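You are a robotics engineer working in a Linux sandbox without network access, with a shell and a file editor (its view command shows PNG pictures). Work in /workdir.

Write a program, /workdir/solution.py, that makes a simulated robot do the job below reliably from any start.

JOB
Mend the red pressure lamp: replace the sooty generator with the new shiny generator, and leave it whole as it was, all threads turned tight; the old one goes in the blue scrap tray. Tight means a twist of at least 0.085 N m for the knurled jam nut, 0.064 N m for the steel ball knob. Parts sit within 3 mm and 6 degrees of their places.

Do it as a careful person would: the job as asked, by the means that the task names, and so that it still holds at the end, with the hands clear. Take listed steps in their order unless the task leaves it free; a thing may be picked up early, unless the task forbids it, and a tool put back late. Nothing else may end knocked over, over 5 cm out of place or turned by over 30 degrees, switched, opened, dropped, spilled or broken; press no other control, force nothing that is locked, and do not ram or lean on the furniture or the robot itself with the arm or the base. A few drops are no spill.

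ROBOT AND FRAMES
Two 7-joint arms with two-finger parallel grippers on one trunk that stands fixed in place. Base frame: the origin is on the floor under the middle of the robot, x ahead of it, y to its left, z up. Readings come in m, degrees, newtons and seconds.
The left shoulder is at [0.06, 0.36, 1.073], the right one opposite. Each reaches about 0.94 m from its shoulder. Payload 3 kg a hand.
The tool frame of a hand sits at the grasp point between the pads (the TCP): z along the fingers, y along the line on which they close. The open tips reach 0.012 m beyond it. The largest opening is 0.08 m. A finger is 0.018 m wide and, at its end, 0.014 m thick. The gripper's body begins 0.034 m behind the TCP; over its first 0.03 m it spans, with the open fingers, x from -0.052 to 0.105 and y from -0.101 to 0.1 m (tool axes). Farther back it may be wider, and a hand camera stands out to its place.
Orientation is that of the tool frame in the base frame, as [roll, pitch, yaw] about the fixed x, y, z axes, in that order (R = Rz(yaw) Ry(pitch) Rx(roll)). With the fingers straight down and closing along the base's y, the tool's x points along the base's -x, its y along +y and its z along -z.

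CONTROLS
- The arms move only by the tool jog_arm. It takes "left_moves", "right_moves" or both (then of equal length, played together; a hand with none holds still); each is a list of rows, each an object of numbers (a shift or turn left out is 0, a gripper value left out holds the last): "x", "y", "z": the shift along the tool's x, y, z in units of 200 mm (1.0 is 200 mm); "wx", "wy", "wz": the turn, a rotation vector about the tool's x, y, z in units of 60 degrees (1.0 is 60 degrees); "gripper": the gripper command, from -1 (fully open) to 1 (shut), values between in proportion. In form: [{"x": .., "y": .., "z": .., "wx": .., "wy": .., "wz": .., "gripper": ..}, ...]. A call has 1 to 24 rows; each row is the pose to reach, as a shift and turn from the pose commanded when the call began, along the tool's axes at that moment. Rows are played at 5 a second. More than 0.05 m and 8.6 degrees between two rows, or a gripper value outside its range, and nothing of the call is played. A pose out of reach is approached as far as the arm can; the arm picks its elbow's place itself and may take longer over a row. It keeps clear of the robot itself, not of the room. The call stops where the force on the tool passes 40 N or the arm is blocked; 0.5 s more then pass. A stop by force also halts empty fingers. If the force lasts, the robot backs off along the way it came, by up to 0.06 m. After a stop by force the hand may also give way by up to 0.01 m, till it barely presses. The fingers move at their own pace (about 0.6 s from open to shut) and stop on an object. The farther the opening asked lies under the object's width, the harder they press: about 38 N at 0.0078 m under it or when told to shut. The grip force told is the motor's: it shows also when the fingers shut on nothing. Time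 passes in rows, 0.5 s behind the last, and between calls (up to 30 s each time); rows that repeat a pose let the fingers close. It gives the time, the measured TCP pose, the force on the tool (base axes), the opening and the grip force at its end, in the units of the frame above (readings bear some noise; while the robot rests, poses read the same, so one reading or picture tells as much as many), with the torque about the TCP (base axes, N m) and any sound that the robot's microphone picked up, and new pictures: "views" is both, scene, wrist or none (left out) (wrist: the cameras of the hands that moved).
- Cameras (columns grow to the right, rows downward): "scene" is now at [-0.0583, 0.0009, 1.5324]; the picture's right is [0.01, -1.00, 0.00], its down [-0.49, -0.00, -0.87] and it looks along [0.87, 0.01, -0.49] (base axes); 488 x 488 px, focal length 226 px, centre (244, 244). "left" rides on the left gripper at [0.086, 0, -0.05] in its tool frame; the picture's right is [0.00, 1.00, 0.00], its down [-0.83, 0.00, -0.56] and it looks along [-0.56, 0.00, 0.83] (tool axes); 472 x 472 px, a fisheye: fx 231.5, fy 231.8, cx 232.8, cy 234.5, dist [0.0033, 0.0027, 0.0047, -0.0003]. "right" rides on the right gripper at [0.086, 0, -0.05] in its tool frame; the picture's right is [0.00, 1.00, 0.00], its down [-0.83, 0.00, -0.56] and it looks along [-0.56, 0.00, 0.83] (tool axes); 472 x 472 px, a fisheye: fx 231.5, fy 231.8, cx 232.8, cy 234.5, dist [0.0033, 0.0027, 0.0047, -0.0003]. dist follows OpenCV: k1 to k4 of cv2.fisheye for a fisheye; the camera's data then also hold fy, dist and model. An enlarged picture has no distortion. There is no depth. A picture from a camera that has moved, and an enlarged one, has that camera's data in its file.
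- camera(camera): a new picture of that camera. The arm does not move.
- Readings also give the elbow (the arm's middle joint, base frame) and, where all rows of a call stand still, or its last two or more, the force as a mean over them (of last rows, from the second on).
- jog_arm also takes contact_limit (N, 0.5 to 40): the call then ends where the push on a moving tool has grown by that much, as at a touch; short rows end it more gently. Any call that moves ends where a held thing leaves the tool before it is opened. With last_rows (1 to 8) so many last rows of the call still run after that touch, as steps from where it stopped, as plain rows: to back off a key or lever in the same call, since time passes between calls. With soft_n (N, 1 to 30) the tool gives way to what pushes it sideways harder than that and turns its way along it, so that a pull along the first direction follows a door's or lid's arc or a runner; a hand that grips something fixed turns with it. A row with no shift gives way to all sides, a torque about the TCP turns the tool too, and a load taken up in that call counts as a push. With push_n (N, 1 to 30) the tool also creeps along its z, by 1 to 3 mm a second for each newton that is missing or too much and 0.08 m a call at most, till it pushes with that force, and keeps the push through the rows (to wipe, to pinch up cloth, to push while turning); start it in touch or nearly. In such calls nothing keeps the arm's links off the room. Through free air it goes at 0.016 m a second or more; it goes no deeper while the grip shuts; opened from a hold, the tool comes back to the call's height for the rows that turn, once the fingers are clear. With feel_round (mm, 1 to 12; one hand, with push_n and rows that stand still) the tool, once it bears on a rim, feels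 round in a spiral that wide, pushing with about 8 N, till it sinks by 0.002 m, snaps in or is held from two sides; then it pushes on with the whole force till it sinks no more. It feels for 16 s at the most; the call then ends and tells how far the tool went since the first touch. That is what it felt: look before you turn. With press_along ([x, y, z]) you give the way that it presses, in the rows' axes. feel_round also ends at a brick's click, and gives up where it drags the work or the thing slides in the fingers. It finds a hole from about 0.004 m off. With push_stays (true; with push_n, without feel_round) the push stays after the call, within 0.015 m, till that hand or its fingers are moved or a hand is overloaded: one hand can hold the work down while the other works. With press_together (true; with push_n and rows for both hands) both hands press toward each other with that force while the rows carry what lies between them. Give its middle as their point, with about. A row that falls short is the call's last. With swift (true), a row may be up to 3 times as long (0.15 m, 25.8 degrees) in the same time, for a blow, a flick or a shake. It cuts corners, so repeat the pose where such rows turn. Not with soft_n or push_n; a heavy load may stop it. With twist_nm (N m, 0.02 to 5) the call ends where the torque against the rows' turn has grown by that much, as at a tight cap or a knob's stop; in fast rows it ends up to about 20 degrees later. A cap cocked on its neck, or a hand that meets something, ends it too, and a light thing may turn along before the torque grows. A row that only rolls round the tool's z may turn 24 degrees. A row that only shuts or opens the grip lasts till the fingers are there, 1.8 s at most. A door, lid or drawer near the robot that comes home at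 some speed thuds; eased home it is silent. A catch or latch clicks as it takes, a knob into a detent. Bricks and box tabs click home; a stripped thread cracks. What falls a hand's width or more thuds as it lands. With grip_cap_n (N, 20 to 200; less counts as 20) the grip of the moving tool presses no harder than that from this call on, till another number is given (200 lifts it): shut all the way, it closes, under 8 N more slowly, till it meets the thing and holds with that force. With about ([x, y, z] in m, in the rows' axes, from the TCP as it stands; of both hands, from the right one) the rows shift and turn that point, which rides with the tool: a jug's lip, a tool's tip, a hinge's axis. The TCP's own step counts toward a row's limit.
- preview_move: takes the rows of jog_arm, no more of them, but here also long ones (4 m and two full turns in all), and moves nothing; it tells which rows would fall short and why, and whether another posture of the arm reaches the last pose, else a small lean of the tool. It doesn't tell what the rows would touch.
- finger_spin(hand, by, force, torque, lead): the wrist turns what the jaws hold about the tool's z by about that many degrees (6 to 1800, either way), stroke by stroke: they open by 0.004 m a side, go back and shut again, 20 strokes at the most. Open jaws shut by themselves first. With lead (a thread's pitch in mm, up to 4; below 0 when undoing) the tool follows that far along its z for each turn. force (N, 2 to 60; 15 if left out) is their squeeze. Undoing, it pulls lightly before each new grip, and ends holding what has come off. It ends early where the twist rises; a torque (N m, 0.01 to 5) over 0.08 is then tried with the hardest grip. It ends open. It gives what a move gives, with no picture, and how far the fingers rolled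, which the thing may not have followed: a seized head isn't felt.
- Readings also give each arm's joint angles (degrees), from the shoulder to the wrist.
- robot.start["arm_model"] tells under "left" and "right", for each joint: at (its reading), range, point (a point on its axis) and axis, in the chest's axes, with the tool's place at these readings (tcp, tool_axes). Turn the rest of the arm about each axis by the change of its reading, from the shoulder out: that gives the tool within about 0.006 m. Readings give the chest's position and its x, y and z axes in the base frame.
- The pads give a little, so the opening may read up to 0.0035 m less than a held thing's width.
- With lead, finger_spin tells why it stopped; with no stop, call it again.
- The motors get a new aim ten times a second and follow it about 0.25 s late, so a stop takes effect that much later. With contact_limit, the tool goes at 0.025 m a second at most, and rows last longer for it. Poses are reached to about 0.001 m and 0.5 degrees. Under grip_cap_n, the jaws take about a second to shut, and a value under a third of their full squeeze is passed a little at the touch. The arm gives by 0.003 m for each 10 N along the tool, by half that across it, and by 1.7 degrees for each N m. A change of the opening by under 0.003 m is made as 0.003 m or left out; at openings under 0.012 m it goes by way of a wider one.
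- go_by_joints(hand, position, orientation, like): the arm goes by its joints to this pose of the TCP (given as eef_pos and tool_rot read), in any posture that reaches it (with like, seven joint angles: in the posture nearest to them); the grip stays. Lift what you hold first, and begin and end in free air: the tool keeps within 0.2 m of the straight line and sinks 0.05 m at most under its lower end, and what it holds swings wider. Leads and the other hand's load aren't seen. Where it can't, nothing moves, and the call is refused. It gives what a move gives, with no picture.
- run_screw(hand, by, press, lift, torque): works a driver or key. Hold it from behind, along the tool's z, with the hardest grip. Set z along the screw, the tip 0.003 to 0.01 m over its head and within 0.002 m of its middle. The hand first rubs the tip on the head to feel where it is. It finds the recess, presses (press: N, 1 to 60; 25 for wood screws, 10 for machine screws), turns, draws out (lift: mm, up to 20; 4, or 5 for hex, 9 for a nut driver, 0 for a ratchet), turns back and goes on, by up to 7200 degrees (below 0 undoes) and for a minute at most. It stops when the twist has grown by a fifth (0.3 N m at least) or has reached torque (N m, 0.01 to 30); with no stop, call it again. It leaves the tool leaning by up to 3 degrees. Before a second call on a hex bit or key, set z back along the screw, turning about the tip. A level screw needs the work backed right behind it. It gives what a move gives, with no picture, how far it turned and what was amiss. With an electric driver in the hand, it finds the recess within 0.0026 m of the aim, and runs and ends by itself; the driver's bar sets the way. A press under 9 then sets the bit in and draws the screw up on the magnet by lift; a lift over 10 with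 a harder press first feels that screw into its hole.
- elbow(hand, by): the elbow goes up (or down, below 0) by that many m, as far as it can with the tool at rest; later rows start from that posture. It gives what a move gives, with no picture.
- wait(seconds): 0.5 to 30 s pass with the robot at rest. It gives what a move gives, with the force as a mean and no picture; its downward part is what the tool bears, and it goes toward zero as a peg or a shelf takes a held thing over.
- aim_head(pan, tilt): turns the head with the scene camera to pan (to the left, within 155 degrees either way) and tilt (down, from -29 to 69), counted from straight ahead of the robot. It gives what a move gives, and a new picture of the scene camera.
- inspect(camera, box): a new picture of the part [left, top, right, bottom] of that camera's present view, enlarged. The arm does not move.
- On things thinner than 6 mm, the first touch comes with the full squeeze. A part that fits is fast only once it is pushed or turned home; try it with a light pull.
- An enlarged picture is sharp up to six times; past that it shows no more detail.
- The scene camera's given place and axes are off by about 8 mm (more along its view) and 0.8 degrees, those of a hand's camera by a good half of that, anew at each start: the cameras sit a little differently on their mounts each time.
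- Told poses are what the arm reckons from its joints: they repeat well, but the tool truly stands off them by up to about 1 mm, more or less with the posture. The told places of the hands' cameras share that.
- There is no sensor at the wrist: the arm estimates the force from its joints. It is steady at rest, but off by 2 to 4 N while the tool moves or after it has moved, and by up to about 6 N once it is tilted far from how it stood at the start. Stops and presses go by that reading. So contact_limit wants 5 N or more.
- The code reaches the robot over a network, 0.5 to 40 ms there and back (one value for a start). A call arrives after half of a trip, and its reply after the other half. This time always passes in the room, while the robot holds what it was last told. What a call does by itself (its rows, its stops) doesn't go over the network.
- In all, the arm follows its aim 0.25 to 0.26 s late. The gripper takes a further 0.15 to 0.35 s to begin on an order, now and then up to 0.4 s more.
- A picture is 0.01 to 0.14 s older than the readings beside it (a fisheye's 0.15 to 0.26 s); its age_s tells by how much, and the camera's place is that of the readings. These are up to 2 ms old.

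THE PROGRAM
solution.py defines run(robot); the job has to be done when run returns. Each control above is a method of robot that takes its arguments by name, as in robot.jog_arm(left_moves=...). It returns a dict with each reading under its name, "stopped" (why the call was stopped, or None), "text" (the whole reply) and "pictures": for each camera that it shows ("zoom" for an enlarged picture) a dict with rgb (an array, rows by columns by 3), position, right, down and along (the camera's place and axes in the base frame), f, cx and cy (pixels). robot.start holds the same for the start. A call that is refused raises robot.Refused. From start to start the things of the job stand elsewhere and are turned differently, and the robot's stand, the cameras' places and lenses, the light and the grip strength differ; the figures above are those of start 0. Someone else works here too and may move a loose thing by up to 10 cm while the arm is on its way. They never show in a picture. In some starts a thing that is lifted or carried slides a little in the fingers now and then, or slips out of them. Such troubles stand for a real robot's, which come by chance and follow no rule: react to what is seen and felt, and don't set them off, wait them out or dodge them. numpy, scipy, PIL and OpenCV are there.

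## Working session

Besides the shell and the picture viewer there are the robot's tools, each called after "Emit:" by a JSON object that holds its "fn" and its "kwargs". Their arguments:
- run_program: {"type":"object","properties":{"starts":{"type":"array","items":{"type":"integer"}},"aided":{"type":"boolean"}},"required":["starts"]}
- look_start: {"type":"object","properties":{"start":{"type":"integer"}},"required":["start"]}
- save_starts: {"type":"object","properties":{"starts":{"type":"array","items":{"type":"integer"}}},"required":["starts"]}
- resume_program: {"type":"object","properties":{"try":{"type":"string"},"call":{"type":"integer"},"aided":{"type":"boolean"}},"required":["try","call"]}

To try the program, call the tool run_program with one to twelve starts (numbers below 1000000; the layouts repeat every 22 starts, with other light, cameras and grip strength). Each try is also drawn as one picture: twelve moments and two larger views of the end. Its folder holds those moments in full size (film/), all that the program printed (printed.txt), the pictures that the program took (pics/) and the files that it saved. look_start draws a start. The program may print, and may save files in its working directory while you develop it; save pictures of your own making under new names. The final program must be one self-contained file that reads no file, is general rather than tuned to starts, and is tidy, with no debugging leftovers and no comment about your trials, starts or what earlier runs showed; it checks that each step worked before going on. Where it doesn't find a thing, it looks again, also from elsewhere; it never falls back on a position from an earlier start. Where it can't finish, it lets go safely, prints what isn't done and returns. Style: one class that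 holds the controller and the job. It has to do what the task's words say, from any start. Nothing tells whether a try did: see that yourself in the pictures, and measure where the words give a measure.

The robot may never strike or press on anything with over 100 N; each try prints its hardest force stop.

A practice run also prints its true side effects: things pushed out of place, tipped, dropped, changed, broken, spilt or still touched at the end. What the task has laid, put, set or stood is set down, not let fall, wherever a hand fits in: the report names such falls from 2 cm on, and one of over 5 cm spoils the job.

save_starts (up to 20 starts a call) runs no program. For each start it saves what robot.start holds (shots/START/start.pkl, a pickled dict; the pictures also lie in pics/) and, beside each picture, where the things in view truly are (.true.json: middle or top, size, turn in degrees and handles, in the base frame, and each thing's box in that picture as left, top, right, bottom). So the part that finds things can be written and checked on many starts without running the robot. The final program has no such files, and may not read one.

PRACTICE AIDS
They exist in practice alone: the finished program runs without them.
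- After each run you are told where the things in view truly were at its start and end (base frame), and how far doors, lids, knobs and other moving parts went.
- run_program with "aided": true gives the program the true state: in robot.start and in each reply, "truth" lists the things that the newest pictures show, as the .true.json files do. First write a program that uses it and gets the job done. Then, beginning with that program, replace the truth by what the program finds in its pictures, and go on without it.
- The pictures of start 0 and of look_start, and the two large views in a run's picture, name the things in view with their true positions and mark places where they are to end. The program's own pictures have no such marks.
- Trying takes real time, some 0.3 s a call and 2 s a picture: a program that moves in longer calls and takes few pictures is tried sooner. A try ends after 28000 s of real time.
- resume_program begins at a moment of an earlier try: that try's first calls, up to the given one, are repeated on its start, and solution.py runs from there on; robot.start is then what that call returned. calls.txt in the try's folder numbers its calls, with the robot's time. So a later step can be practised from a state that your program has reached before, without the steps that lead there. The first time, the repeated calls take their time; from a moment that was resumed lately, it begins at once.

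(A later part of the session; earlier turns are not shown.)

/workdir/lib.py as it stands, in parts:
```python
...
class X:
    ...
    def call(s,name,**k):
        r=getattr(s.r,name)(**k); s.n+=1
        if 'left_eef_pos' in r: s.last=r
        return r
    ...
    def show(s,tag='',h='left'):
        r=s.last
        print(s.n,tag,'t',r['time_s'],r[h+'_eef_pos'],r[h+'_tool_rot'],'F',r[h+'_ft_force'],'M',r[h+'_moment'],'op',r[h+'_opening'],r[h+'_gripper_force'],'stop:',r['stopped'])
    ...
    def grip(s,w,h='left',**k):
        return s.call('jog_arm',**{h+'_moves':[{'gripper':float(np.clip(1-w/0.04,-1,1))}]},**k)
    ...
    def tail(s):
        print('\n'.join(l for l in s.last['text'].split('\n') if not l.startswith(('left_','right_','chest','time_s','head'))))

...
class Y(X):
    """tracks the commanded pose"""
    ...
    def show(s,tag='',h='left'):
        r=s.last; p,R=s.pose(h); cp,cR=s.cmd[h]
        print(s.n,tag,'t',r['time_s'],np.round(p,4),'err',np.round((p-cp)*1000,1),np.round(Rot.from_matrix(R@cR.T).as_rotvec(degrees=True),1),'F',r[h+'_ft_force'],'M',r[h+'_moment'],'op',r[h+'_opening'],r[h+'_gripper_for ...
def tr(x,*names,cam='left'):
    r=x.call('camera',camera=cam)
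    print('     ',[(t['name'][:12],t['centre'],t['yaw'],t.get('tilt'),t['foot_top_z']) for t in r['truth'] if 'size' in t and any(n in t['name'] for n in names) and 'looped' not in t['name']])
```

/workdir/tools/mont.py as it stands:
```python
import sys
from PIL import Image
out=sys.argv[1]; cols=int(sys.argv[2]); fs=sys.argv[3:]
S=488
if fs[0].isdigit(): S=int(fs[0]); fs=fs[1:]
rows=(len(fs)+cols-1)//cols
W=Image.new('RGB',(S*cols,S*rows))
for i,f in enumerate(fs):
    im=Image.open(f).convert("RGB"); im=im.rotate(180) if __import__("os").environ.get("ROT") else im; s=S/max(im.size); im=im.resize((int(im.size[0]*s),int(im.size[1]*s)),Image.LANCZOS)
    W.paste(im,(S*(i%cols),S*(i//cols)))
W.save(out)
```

```bash
cd /workdir; P=runs/031_start2/pics; python3 tools/mont.py /tmp/a.png 3 $(ls $P/*zoom.png | tail -4) $(ls $P/*left.png | tail -1); tail -1 runs/031_start2/calls.txt; cut -c1-250 runs/031_start2/printed.txt | sed 's/q \[[^]]*\]//' | head -22
```

```text
586 944.5 s camera
4  t 911.3 [0.7792 0.0996 1.0799] err [-0.8 -0.6 -0.1] [-0.1  0.   0.1] F [0.4, 0.7, -0.2] M [-0.15, -0.26, 0.02] op 0.0375 0.2   []
8  t 914.2 [0.7797 0.1004 0.9676] err [-0.3  0.2 -0.1] [-0.1  0.   0. ] F [0.3, 0.9, 1.7] M [-0.1, -0.09, -0.04] op 0.0375 0.1   []
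9  t 915.5 [0.7797 0.1003 0.9675] err [-0.3  0.1 -0.2] [-0.1  0.   0. ] F [0.4, 0.9, 1.7] M [-0.1, -0.08, -0.05] op 0.0254 18.8   []
      [('shiny genera', [0.729, 0.112, 0.989], 166.0, 0, [0.948, 1.03]), ('preheater cu', [0.78, 0.1, 0.954], -102.0, 0, [0.948, 0.961]), ('red lamp fou', [0.755, 0.106, 0.896], -102.0, 0, [0.834, 0.958])]
12  t 917.7 [0.7282 0.1119 1.0601] err [-0.8  0.1  0.1] [-0.1  0.   0. ] F [0.9, 0.2, 1.9] M [-0.03, -0.01, -0.05] op 0.0254 18.4   []
      [('shiny genera', [0.729, 0.112, 0.989], 166.0, 0, [0.948, 1.03]), ('preheater cu', [0.729, 0.111, 1.047], -102.0, 0, [1.04, 1.053]), ('red lamp fou', [0.755, 0.106, 0.896], -102.0, 0, [0.834, 0.958])]
16  t 920.2 [0.7286 0.1119 1.0099] err [-0.4  0.1 -0.1] [-0.1  0.   0. ] F [2.1, 2.0, 0.3] M [-0.14, 0.02, 0.07] op 0.0254 18.5   []
17  t 922.1 [0.7288 0.1115 0.998 ] err [-0.2 -0.3  1. ] [-0.1  0.   0. ] F [0.7, 1.0, 2.1] M [-0.03, -0.15, 0.07] op 0.0254 18.3   []
      [('shiny genera', [0.729, 0.112, 0.989], 166.0, 0, [0.948, 1.03]), ('preheater cu', [0.729, 0.111, 0.984], -102.0, 0, [0.978, 0.991]), ('red lamp fou', [0.755, 0.106, 0.896], -102.0, 0, [0.834, 0.958])]
25  t 929.3 [0.8093 0.2696 0.9663] err [-1.3 -0.3 -0.3] [-0.1 -0.   0. ] F [-0.5, 1.0, 2.4] M [0.06, -0.3, 0.04] op 0.0235 0.1   []
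26  t 930.4 [0.8099 0.2702 0.9665] err [-0.7  0.3 -0.1] [-0.1 -0.   0. ] F [-0.2, 0.4, 1.8] M [0.08, -0.37, 0.07] op 0.0054 38.9   []
      [('tarnished bu', [0.797, 0.27, 0.914], -89.0, 0, [0.835, 0.993])]
      [('tarnished bu', [0.797, 0.269, 1.038], -89.0, 0, [0.959, 1.117])]
31  t 935.4 [0.7549 0.1067 1.1053] err [-0.4  0.6  0.3] [-0.2  0.   0.1] F [1.2, 0.7, 0.8] M [0.06, 0.05, 0.0] op 0.0054 39.3   []
      [('shiny genera', [0.729, 0.112, 0.989], 166.0, 0, [0.948, 1.03]), ('tarnished bu', [0.742, 0.109, 1.053], -102.0, 0, [0.974, 1.132]), ('red lamp fou', [0.755, 0.106, 0.896], -102.0, 0, [0.834, 0.958])]
35  t 939.5 [0.755  0.1065 1.0776] err [-0.3  0.4  0. ] [-0.2  0.   0.1] F [1.9, -1.1, -0.2] M [0.23, -0.17, -0.15] op 0.0054 39.4  stopped in row 18 (left hand): the force on the tool changed by as muc []
      [('shiny genera', [0.729, 0.112, 0.989], 166.0, 0, [0.948, 1.03]), ('tarnished bu', [0.742, 0.109, 1.025], -102.0, 0, [0.946, 1.104]), ('red lamp fou', [0.755, 0.106, 0.896], -102.0, 0, [0.834, 0.958])]
37  t 940.2 [0.755  0.1065 1.0776] err [-0.3  0.4  1.5] [-0.2  0.   0.1] F [1.7, -1.1, 1.5] M [0.23, -0.14, -0.16] op 0.0054 39.1   []
      [('tarnished bu', [0.742, 0.109, 1.025], -102.0, 0, [0.946, 1.104]), ('red lamp fou', [0.755, 0.106, 0.896], -102.0, 0, [0.834, 0.958])]
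39  t 941.0 [0.7549 0.1065 1.0775] err [-0.4  0.4  2.9] [-0.2 -0.1  0.1] F [1.6, -1.0, 4.5] M [0.25, -0.1, -0.15] op 0.0054 39.2   []
      [('tarnished bu', [0.742, 0.109, 1.025], -102.0, 0, [0.946, 1.104]), ('red lamp fou', [0.755, 0.106, 0.896], -102.0, 0, [0.834, 0.958])]
41  t 941.7 [0.7549 0.1065 1.0775] err [-0.4  0.4  4.4] [-0.2 -0.1  0.1] F [1.5, -0.9, 6.0] M [0.26, -0.08, -0.15] op 0.0054 38.7   []
```

View /tmp/a.png

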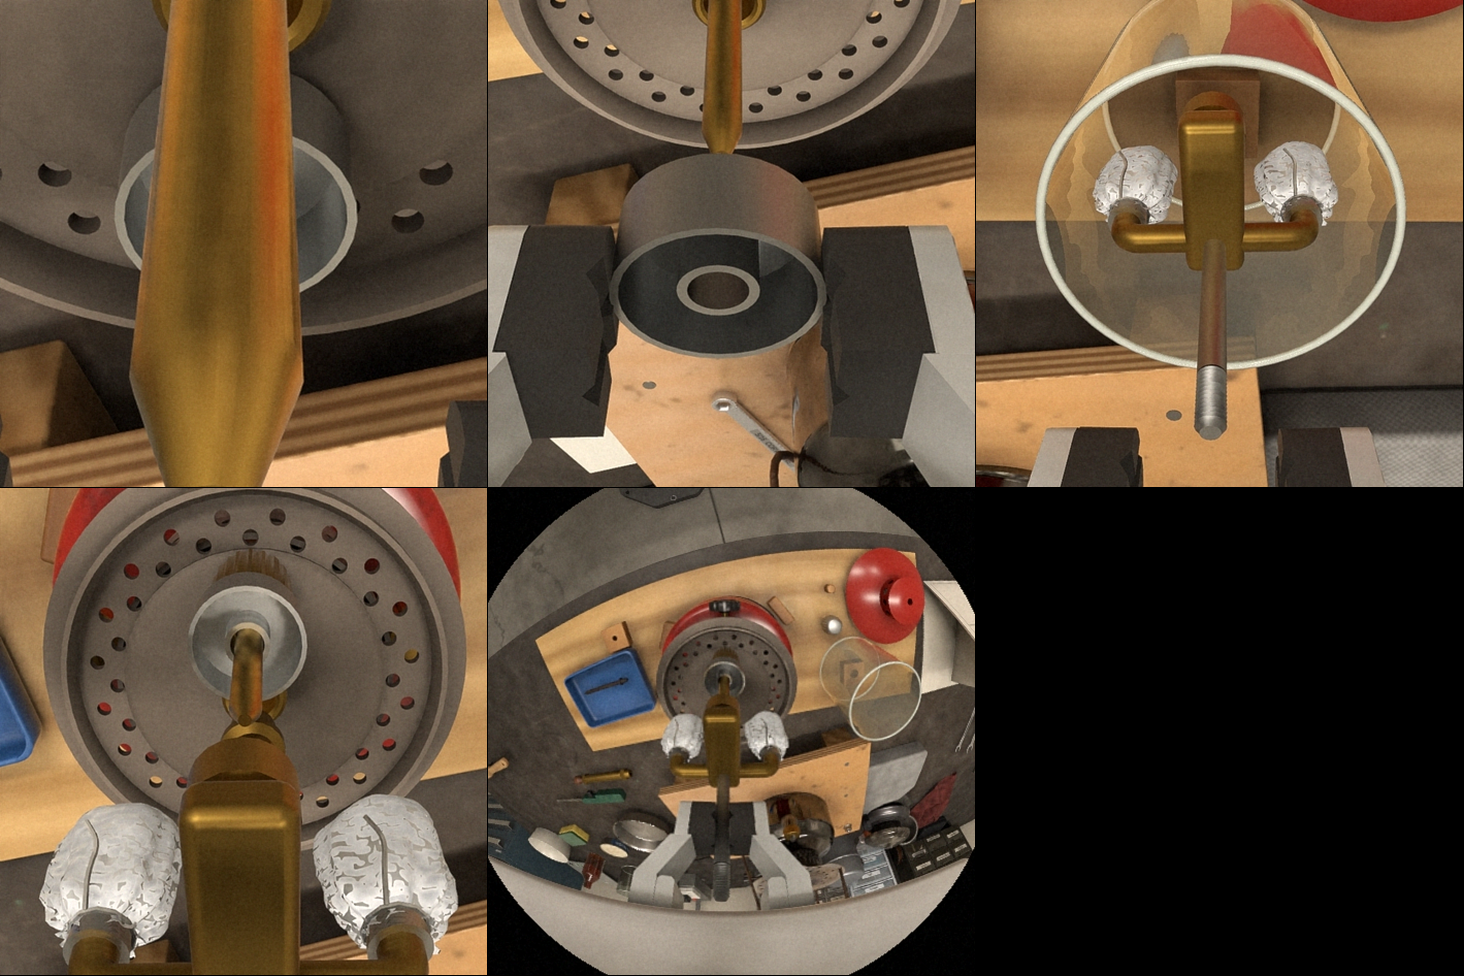

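```bash
cd /workdir; cat > solution.py <<'EOF'
import sys; sys.path.insert(0,'/workdir')
from lib import *
def run(robot):
    x=Y(robot)
    x.show()
    for f in (15,20,25,30):
        r=x.call('jog_arm',left_moves=[{'x':0}]*10,push_n=f); x.show(str(f)); tr(x,'burner','fount'); x.tail()
    x.call('wait',seconds=1); x.show()
    x.grip(0.02); x.show(); tr(x,'burner','fount')
EOF
```

```text
(no output)
```

Emit:
{"fn": "resume_program", "kwargs": {"try": "runs/031_start2", "call": 586, "aided": true}}

```text
start 2: the program ran to its end; ended at 958 s after 11 calls; force stops 0; side effects: none; picture: runs/032_start2/film.png
truly, at the start (base frame, m): shiny generator middle [0.695, -0.025, 0.877], turned -90.0 degrees; preheater cup middle [0.728, 0.11, 0.984], turned -90.0 degrees; dusty glass globe middle [0.755, 0.11, 0.995], turned -90.0 degrees; red enamel hood middle [0.755, 0.11, 1.064], turned -90.0 degrees; knurled jam nut middle [0.728, 0.11, 0.963], turned -90.0 degrees; tarnished burner middle [0.742, 0.11, 1.024], turned -90.0 degrees; steel ball knob middle [0.755, 0.11, 1.103], turned -90.0 degrees; scrap top [0.761, -0.067, 0.836], turned 93.0 degrees
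truly, at the end (base frame, m): shiny generator middle [0.729, 0.111, 0.989], turned 166.0 degrees; preheater cup middle [0.73, 0.111, 0.984], turned -102.0 degrees; dusty glass globe middle [0.81, 0.271, 0.882], turned -10.0 degrees; red enamel hood middle [0.709, 0.33, 0.858], turned -114.0 degrees; knurled jam nut middle [0.729, 0.111, 0.963], turned 85.0 degrees; tarnished burner middle [0.743, 0.109, 1.024], turned -102.0 degrees; steel ball knob middle [0.741, 0.24, 0.843], turned -13.0 degrees; sooty generator middle [0.755, -0.073, 0.84], turned 180.0 degrees; scrap top [0.761, -0.067, 0.836], turned 92.0 degrees; red lamp fount middle [0.755, 0.106, 0.896], turned -102.0 degrees; filler cap middle [0.963, 0.147, 0.968], turned -90.0 degrees; repair board middle [0.755, 0.11, 0.833], turned -90.0 degrees; looped generator tube middle [1.03, 0.146, 1.069], turned -90.0 degrees; blue scrap tray middle [0.761, -0.067, 0.843], turned 92.0 degrees; lantern mantle middle [1.051, 0.131, 1.088], turned -90.0 degrees; lantern mantle middle [1.051, 0.174, 1.089], turned -90.0 degrees
truly, parts that move: fuel valve wheel turns from 0 (shut) to 180 (open) degrees: 0 at the start, 0 to 0 on the way, 0 at the end
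0  t 944.5 [0.755  0.1063 1.0774] err [0. 0. 0.] [0. 0. 0.] F [0.8, -0.5, 14.9] M [0.3, 0.0, -0.15] op 0.0054 39.2 q [22, 38, -4, 63, 3, 79, 6]  []
1 15 t 947.0 [0.7556 0.1061 1.0774] err [ 0.6 -0.2  0. ] [-0.  -0.1  0. ] F [0.5, -0.3, 14.9] M [0.28, -0.04, -0.15] op 0.0054 39.3 q [22, 38, -4, 63, 3, 79, 6]  []
      [('tarnished bu', [0.743, 0.108, 1.025], -102.0, 0, [0.946, 1.104]), ('red lamp fou', [0.755, 0.106, 0.896], -102.0, 0, [0.834, 0.958])]
left joints allow a turn about the tool's z of: [230.0, -120.0]
3 20 t 949.5 [0.7555 0.1064 1.0773] err [ 0.5  0.1 -0.1] [-0.2 -0.4 -0. ] F [1.5, 1.1, 18.8] M [0.19, 0.12, -0.07] op 0.0054 39.3 q [22, 38, -4, 63, 3, 79, 6]  []
      [('tarnished bu', [0.743, 0.109, 1.025], -102.0, 0, [0.946, 1.104]), ('red lamp fou', [0.755, 0.106, 0.896], -102.0, 0, [0.834, 0.958])]
left joints allow a turn about the tool's z of: [230.0, -120.0]
5 25 t 952.1 [0.7552 0.1063 1.0761] err [ 0.2  0.  -1.3] [-0.1 -0.5  0. ] F [0.2, 2.0, 23.6] M [0.12, 0.11, 0.05] op 0.0054 38.9 q [22, 37, -4, 64, 2, 78, 6]  ['heard: snap']
      [('tarnished bu', [0.743, 0.109, 1.024], -102.0, 0, [0.945, 1.103]), ('red lamp fou', [0.755, 0.106, 0.896], -102.0, 0, [0.834, 0.958])]
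left joints allow a turn about the tool's z of: [230.0, -120.0]
heard: snap
7 30 t 954.6 [0.7553 0.1063 1.076 ] err [ 0.3  0.  -1.4] [-0.3 -0.7 -0. ] F [-2.0, 1.6, 29.5] M [0.15, 0.12, 0.05] op 0.0054 38.8 q [22, 37, -4, 64, 2, 78, 6]  []
      [('tarnished bu', [0.743, 0.109, 1.024], -102.0, 0, [0.945, 1.103]), ('red lamp fou', [0.755, 0.106, 0.896], -102.0, 0, [0.834, 0.958])]
left joints allow a turn about the tool's z of: [230.0, -120.0]
9  t 956.1 [0.7554 0.1063 1.076 ] err [ 0.4  0.  -1.4] [-0.3 -0.7 -0. ] F [-1.9, 1.6, 29.4] M [0.13, 0.1, 0.04] op 0.0054 39.0 q [22, 37, -4, 64, 2, 78, 6]  []
10  t 957.9 [0.7554 0.1064 1.076 ] err [ 0.4  0.1 -1.4] [-0.2 -0.7 -0. ] F [0.2, 2.5, 1.3] M [-0.04, -0.13, -0.11] op 0.0205 0.0 q [22, 37, -4, 64, 2, 78, 6]  []
      [('tarnished bu', [0.743, 0.109, 1.024], -102.0, 0, [0.945, 1.103]), ('red lamp fou', [0.755, 0.106, 0.896], -102.0, 0, [0.834, 0.958])]
```

```bash
cd /workdir; cat runs/011_start2/solution.py | sed -n 3,40p; cat runs/012_start2/solution.py | sed -n 3,40p; tail -1 runs/032_start2/calls.txt
```

```text
def run(robot):
    x=X(robot)
    L=np.array([0.755,0.1105,0])
    G=L+[0.0336,0.0336,1.042]
    x.look(G,0.15,'left')
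    x.grip(0.0,grip_cap_n=30); x.show()
    x.truth('globe','burner')
    x.move(G+[0,0,0.03],step=0.005); x.show()
    x.truth('globe','burner')
    x.look(G,0.25,'right')
    x.move(G+[0,0,0.175],step=0.015); x.show()
    x.truth('globe','burner')
    x.look(G+[-.03,-.03,.1],0.3,'right')
    x.look(G+[-.03,-.03,.1],0.3,'left')
    B=np.array([0.055,0.16,0])
    x.move(G+B+[0,0,0.175],step=0.02); x.show()
    x.move(G+B+[0,0,-0.08],step=0.02); x.show()
    x.truth('globe','burner',r=x.call('camera',camera='left'))
    x.look(G+B+[-.03,-.03,-.15],0.3,'left')
    x.move(G+B+[0,0,-0.12],step=0.003,contact_limit=5); x.show()
    x.grip(0.014); x.move(G+B+[0,0,-0.08],step=0.01); x.show()
    x.truth('globe','burner',r=x.call('camera',camera='left'))
    x.move(G+B+[0,0,0.12]); x.show()
    x.move(L+[0,0,1.14],down(0)); x.show()
    x.look(L+[0,0,1.02],0.2,'right')
    x.look(L+[0,0,0.96],0.13,'right')
    x.look(L+[0,0,1.02],0.2,'left')
def run(robot):
    x=X(robot)
    L=np.array([0.755,0.1105,0])
    B=L+[0.054,0.16,0]
    a=np.radians(120); G=B+[0.0475*np.cos(a),0.0475*np.sin(a),0]
    x.move(G+[0,0,1.2175],down(30,45),step=0.02,ang=5); x.show()
    x.move(G+[0,0,0.96],contact_limit=8); x.show()
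    x.truth('globe',r=x.call('camera',camera='left'))
    x.look(B+[0,0,0.86],0.2,'left')
    x.move(G+[0,0,0.92],step=0.003,contact_limit=5); x.show()
    if x.pose()[0][2]>0.935: return
    x.grip(0.014); x.move(G+[0,0,0.96],step=0.01); x.show()
    x.truth('globe',r=x.call('camera',camera='left'))
    x.move(G+[0,0,1.10]); x.show()
    x.move(B+[0,0,1.06],down(-90)); x.show()
    x.look(B+[0,0,0.84],0.08,'left')
    x.move(B+[0.04,0,1.02],down(0)); x.show()
    x.look(B+[0,0,0.84],0.08,'left')
    x.move(B+[-0.04,0,1.14],down(0)); x.show()
    x.move(L+[0,0,1.14],down(0),g=0.5); x.show()
    x.move(L+[0,0,1.076],down(0),contact_limit=6); x.show()
    x.grip(0.0,grip_cap_n=200); x.show()
    x.truth('burner')
    x.look(L+[0,0,1.08],0.08,'right')
    x.look(L+[0,0,1.06],0.1,'left')
    x.move(L+[0,0,1.076+0.025],step=0.003); x.show()
    x.truth('burner','sooty','fount')
    x.look(L+[0,0,0.965],0.07,'right')
    x.look(L+[-0.027,0,1.04],0.07,'right')
    x.look(L+[0,0,1.0],0.15,'left')
597 957.9 s camera
```

```bash
cd /workdir; ls; cat lib.py; cat solution.py; ls runs | tail -5; cat tools/ortho.py; cat tools/mont.py
```

```text
__pycache__
lib.py
pics
runs
shots
solution.py
start0
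tools
import numpy as np, pickle
from scipy.spatial.transform import Rotation as Rot
DOWN=np.diag([-1.,1,-1])
def rz(a): return Rot.from_euler('z',a,degrees=True).as_matrix()
def ry(a): return Rot.from_euler('y',a,degrees=True).as_matrix()
def rx(a): return Rot.from_euler('x',a,degrees=True).as_matrix()
def down(yaw=0,tilt=0): return rz(yaw)@ry(-tilt)@DOWN
def reach(p,R,h='left'):
    w=np.array(p)-0.207*R[:,2]-[0.06,0.36 if h=='left' else -0.36,1.073]; a=w@R[:,2]
    return np.hypot(np.linalg.norm(w-a*R[:,2])-0.088,a)
class X:
    def __init__(s,robot):
        s.r=robot; s.last=robot.start; s.n=0; s.log=[]
        if 'left_eef_pos' not in s.last: s.call('wait',seconds=0.5)
    def call(s,name,**k):
        r=getattr(s.r,name)(**k); s.n+=1
        if 'left_eef_pos' in r: s.last=r
        return r
    def pose(s,h='left'):
        return np.array(s.last[h+'_eef_pos']),Rot.from_euler('xyz',s.last[h+'_tool_rot'],degrees=True).as_matrix()
    def show(s,tag='',h='left'):
        r=s.last
        print(s.n,tag,'t',r['time_s'],r[h+'_eef_pos'],r[h+'_tool_rot'],'F',r[h+'_ft_force'],'M',r[h+'_moment'],'op',r[h+'_opening'],r[h+'_gripper_force'],'stop:',r['stopped'])
    def move(s,p=None,R=None,h='left',g=None,step=0.04,ang=8,hold=0,**k):
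        while True:
            p0,R0=s.pose(h)
            pp=p0 if p is None else np.array(p,float); RR=R0 if R is None else R
            assert reach(pp,RR,h)<0.716,(pp,reach(pp,RR,h))
            d=R0.T@(pp-p0); w=Rot.from_matrix(R0.T@RR).as_rotvec(degrees=True)
            n=max(1,int(np.ceil(max(np.linalg.norm(d)/step,np.linalg.norm(w)/ang))))
            rows=[]
            for i in range(1,min(n,24-hold)+1):
                f=i/n
                row=dict(zip(['x','y','z','wx','wy','wz'],[*map(float,d*f/.2),*map(float,w*f/60)]))
                if g is not None: row['gripper']=g
                rows.append(row)
            rows+= [rows[-1]]*hold
            r=s.call('jog_arm',**{h+'_moves':rows},**k)
            if n<=24-hold or r['stopped']:
                if np.linalg.norm(s.pose(h)[0]-pp)>0.003 and not r['stopped']: print('SHORT',pp); s.show('',h); s.tail(); print(r[h+'_joint angles'])
                return r
            p,R=pp,RR
    def grip(s,w,h='left',**k):
        return s.call('jog_arm',**{h+'_moves':[{'gripper':float(np.clip(1-w/0.04,-1,1))}]},**k)
    def look(s,pt,size,cam='left'):
        c=s.call('camera',camera=cam)['pictures'][cam]
        return s.zoom(c,pt,size,cam)
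    def zoom(s,c,pt,size,cam='left'):
        d=np.array(pt)-c['position']; v=np.array([d@c['right'],d@c['down'],d@c['along']])
        if 'dist' in c:
            r=np.hypot(v[0],v[1]); th=np.arctan2(r,v[2]); u=c['cx']+c['f']*th*v[0]/r; w=c['cy']+c['f']*th*v[1]/r
        else:
            u=c['cx']+c['f']*v[0]/v[2]; w=c['cy']+c['f']*v[1]/v[2]
        hs=max(20,c['f']*size/2/np.linalg.norm(d))
        N=c['rgb'].shape[0]; hs=min(hs,N/2-1); u=np.clip(u,hs,N-hs); w=np.clip(w,hs,N-hs)
        return s.call('inspect',camera=cam,box=[int(u-hs),int(w-hs),int(u+hs),int(w+hs)])['pictures']['zoom']
    def truth(s,*names,r=None):
        T=(r or s.call('camera',camera='right'))['truth']
        for t in T:
            if any(n in t['name'] for n in names) and 'size' in t and 'looped' not in t['name']: print('   truth',t['name'],t.get('centre',t.get('top')),t['size'],t['yaw'],t.get('tilt'),t.get('foot_top_z'))
    def tail(s):
        print('\n'.join(l for l in s.last['text'].split('\n') if not l.startswith(('left_','right_','chest','time_s','head'))))

def up(yaw=0,tilt=45): return down(yaw+180,-tilt)
class Y(X):
    """tracks the commanded pose"""
    def __init__(s,robot):
        X.__init__(s,robot); s.cmd={h:s.pose(h) for h in('left','right')}
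    def sync(s,h='left'): s.cmd[h]=s.pose(h)
    def move(s,p=None,R=None,h='left',g=None,step=0.04,ang=8,hold=0,w=None,**k):
        if w is not None: g=float(np.clip(1-w/0.04,-1,1))
        while True:
            p0,R0=s.cmd[h]
            pp=p0 if p is None else np.array(p,float); RR=R0 if R is None else R
            assert reach(pp,RR,h)<0.716,(pp,reach(pp,RR,h))
            d=R0.T@(pp-p0); v=Rot.from_matrix(R0.T@RR).as_rotvec(degrees=True)
            n=max(1,int(np.ceil(max(np.linalg.norm(d)/step,np.linalg.norm(v)/ang))))
            rows=[]
            for i in range(1,min(n,24-hold)+1):
                f=i/n
                row=dict(zip(['x','y','z','wx','wy','wz'],[*map(float,d*f/.2),*map(float,v*f/60)]))
                if g is not None: row['gripper']=g
                rows.append(row)
            rows+= [rows[-1]]*hold
            r=s.call('jog_arm',**{h+'_moves':rows},**k)
            if r['stopped']:
                q,Q=s.pose(h)
                a=np.r_[d*1000,v]; b=np.r_[R0.T@(q-p0)*1000,Rot.from_matrix(R0.T@Q).as_rotvec(degrees=True)]
                f=float(np.clip(a@b/(a@a),0,f))
            s.cmd[h]=(p0+R0@d*f,R0@Rot.from_rotvec(v*f,degrees=True).as_matrix())
            if n<=24-hold or r['stopped']: return r
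            p,R=pp,RR
    def show(s,tag='',h='left'):
        r=s.last; p,R=s.pose(h); cp,cR=s.cmd[h]
        print(s.n,tag,'t',r['time_s'],np.round(p,4),'err',np.round((p-cp)*1000,1),np.round(Rot.from_matrix(R@cR.T).as_rotvec(degrees=True),1),'F',r[h+'_ft_force'],'M',r[h+'_moment'],'op',r[h+'_opening'],r[h+'_gripper_force'],'q',np.round(r[h+'_joint angles']).astype(int).tolist(),(r['stopped'] or '')[:70],[l for l in r['text'].split('\n') if 'heard' in l or 'reach' in l])
def tr(x,*names,cam='left'):
    r=x.call('camera',camera=cam)
    print('     ',[(t['name'][:12],t['centre'],t['yaw'],t.get('tilt'),t['foot_top_z']) for t in r['truth'] if 'size' in t and any(n in t['name'] for n in names) and 'looped' not in t['name']])
import sys; sys.path.insert(0,'/workdir')
from lib import *
def run(robot):
    x=Y(robot)
    x.show()
    for f in (15,20,25,30):
        r=x.call('jog_arm',left_moves=[{'x':0}]*10,push_n=f); x.show(str(f)); tr(x,'burner','fount'); x.tail()
    x.call('wait',seconds=1); x.show()
    x.grip(0.02); x.show(); tr(x,'burner','fount')
028_start2
029_start2
030_start2
031_start2
032_start2
import sys,json,numpy as np,cv2
from PIL import Image
def load(f):
    c=json.load(open(f.replace('.png','.json'))); c={k:(np.array(v) if isinstance(v,list) else v) for k,v in c.items()}
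    c['rgb']=np.array(Image.open(f).convert('RGB')); return c
def proj(c,P):
    d=P-c['position']; x,y,z=d@c['right'],d@c['down'],d@c['along']
    if 'dist' in c:
        r=np.hypot(x,y); t=np.arctan2(r,z); k=c['dist']; td=t*(1+k[0]*t**2+k[1]*t**4+k[2]*t**6+k[3]*t**8)
        return c['cx']+c['f']*td*x/r, c['cy']+c['fy']*td*y/r
    return c['cx']+c['f']*x/z, c['cy']+c['f']*y/z
def ortho(c,L,z,xr=(-.2,.3),yr=(-.45,.45),s=0.0006,grid=True):
    xs=np.arange(xr[1],xr[0],-s); ys=np.arange(yr[1],yr[0],-s)
    X,Y=np.meshgrid(xs,ys,indexing='ij')
    u,v=proj(c,np.stack([X+L[0],Y+L[1],X*0+z],-1))
    im=cv2.remap(c['rgb'],u.astype('f4'),v.astype('f4'),cv2.INTER_CUBIC)
    if grid:
      for g in np.arange(-.5,.5,.05):
        i=int(round((xr[1]-g)/s)); j=int(round((yr[1]-g)/s))
        if 0<=i<im.shape[0]: im[i,::4]=(0,255,255); cv2.putText(im,'%.2f'%g,(0,i),0,.4,(255,255,0))
        if 0<=j<im.shape[1]: im[::4,j]=(0,255,255); cv2.putText(im,'%.2f'%g,(j,12),0,.4,(255,255,0))
    return im
if __name__=='__main__':
    L=[float(sys.argv[1]),float(sys.argv[2])]
    Image.fromarray(np.vstack([ortho(load(f),L,float(sys.argv[3])) for f in sys.argv[4:]])).save('/tmp/a.png')
import sys
from PIL import Image
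out=sys.argv[1]; cols=int(sys.argv[2]); fs=sys.argv[3:]
S=488
if fs[0].isdigit(): S=int(fs[0]); fs=fs[1:]
rows=(len(fs)+cols-1)//cols
W=Image.new('RGB',(S*cols,S*rows))
for i,f in enumerate(fs):
    im=Image.open(f).convert("RGB"); im=im.rotate(180) if __import__("os").environ.get("ROT") else im; s=S/max(im.size); im=im.resize((int(im.size[0]*s),int(im.size[1]*s)),Image.LANCZOS)
    W.paste(im,(S*(i%cols),S*(i//cols)))
W.save(out)
```

View /workdir/start0/pics/000_scene.png

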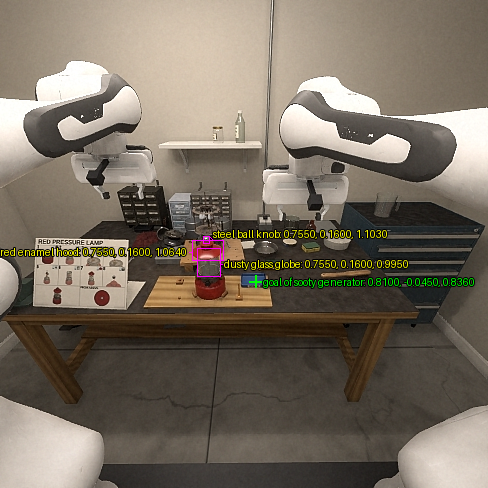

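```bash
cd /workdir; ls runs/032_start2 runs/032_start2/film; cat runs/032_start2/printed.txt | tail -60; cat shots/2/pics/*left*.true.json | head -c 6000
```

```text
runs/032_start2:
calls.txt
film
film.png
pics
printed.txt
solution.py

runs/032_start2/film:
00_904s.png
01_904s.png
02_904s.png
03_952s.png
04_952s.png
05_952s.png
06_952s.png
07_952s.png
08_952s.png
09_958s.png
10_958s.png
11_958s.png
0  t 944.5 [0.755  0.1063 1.0774] err [0. 0. 0.] [0. 0. 0.] F [0.8, -0.5, 14.9] M [0.3, 0.0, -0.15] op 0.0054 39.2 q [22, 38, -4, 63, 3, 79, 6]  []
1 15 t 947.0 [0.7556 0.1061 1.0774] err [ 0.6 -0.2  0. ] [-0.  -0.1  0. ] F [0.5, -0.3, 14.9] M [0.28, -0.04, -0.15] op 0.0054 39.3 q [22, 38, -4, 63, 3, 79, 6]  []
      [('tarnished bu', [0.743, 0.108, 1.025], -102.0, 0, [0.946, 1.104]), ('red lamp fou', [0.755, 0.106, 0.896], -102.0, 0, [0.834, 0.958])]
left joints allow a turn about the tool's z of: [230.0, -120.0]
3 20 t 949.5 [0.7555 0.1064 1.0773] err [ 0.5  0.1 -0.1] [-0.2 -0.4 -0. ] F [1.5, 1.1, 18.8] M [0.19, 0.12, -0.07] op 0.0054 39.3 q [22, 38, -4, 63, 3, 79, 6]  []
      [('tarnished bu', [0.743, 0.109, 1.025], -102.0, 0, [0.946, 1.104]), ('red lamp fou', [0.755, 0.106, 0.896], -102.0, 0, [0.834, 0.958])]
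left joints allow a turn about the tool's z of: [230.0, -120.0]
5 25 t 952.1 [0.7552 0.1063 1.0761] err [ 0.2  0.  -1.3] [-0.1 -0.5  0. ] F [0.2, 2.0, 23.6] M [0.12, 0.11, 0.05] op 0.0054 38.9 q [22, 37, -4, 64, 2, 78, 6]  ['heard: snap']
      [('tarnished bu', [0.743, 0.109, 1.024], -102.0, 0, [0.945, 1.103]), ('red lamp fou', [0.755, 0.106, 0.896], -102.0, 0, [0.834, 0.958])]
left joints allow a turn about the tool's z of: [230.0, -120.0]
heard: snap
7 30 t 954.6 [0.7553 0.1063 1.076 ] err [ 0.3  0.  -1.4] [-0.3 -0.7 -0. ] F [-2.0, 1.6, 29.5] M [0.15, 0.12, 0.05] op 0.0054 38.8 q [22, 37, -4, 64, 2, 78, 6]  []
      [('tarnished bu', [0.743, 0.109, 1.024], -102.0, 0, [0.945, 1.103]), ('red lamp fou', [0.755, 0.106, 0.896], -102.0, 0, [0.834, 0.958])]
left joints allow a turn about the tool's z of: [230.0, -120.0]
9  t 956.1 [0.7554 0.1063 1.076 ] err [ 0.4  0.  -1.4] [-0.3 -0.7 -0. ] F [-1.9, 1.6, 29.4] M [0.13, 0.1, 0.04] op 0.0054 39.0 q [22, 37, -4, 64, 2, 78, 6]  []
10  t 957.9 [0.7554 0.1064 1.076 ] err [ 0.4  0.1 -1.4] [-0.2 -0.7 -0. ] F [0.2, 2.5, 1.3] M [-0.04, -0.13, -0.11] op 0.0205 0.0 q [22, 37, -4, 64, 2, 78, 6]  []
      [('tarnished bu', [0.743, 0.109, 1.024], -102.0, 0, [0.945, 1.103]), ('red lamp fou', [0.755, 0.106, 0.896], -102.0, 0, [0.834, 0.958])]
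{"time_s": 0.0, "things": [{"name": "shiny generator", "centre": [0.695, -0.025, 0.877], "size": [0.01, 0.01, 0.082], "yaw": -90.0, "tilt": 0, "foot_top_z": [0.836, 0.918], "box": [103, 222, 117, 238]}, {"name": "preheater cup", "centre": [0.728, 0.11, 0.984], "size": [0.026, 0.025, 0.013], "yaw": -90.0, "tilt": 0, "foot_top_z": [0.978, 0.991], "box": [141, 262, 153, 273]}, {"name": "dusty glass globe", "centre": [0.755, 0.11, 0.995], "size": [0.098, 0.098, 0.1], "yaw": -90.0, "tilt": 0, "foot_top_z": [0.945, 1.045], "box": [127, 250, 175, 307]}, {"name": "red enamel hood", "centre": [0.755, 0.11, 1.064], "size": [0.131, 0.131, 0.053], "yaw": -90.0, "tilt": 0, "foot_top_z": [1.038, 1.091], "box": [113, 273, 173, 322]}, {"name": "knurled jam nut", "centre": [0.728, 0.11, 0.963], "size": [0.021, 0.021, 0.03], "yaw": -90.0, "tilt": 0, "foot_top_z": [0.948, 0.978], "box": [145, 254, 156, 265]}, {"name": "tarnished burner", "centre": [0.742, 0.11, 1.024], "size": [0.075, 0.046, 0.158], "yaw": -90.0, "tilt": 0, "foot_top_z": [0.945, 1.103], "box": [138, 266, 164, 303]}, {"name": "steel ball knob", "centre": [0.755, 0.11, 1.103], "size": [0.025, 0.025, 0.023], "yaw": -90.0, "tilt": 0, "foot_top_z": [1.092, 1.115]}, {"name": "sooty generator", "centre": [0.728, 0.11, 0.989], "size": [0.01, 0.01, 0.082], "yaw": -90.0, "tilt": 0, "foot_top_z": [0.948, 1.03]}, {"name": "scrap", "top": [0.761, -0.067, 0.836], "size": [0.119, 0.084], "yaw": 93.0}]}
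```

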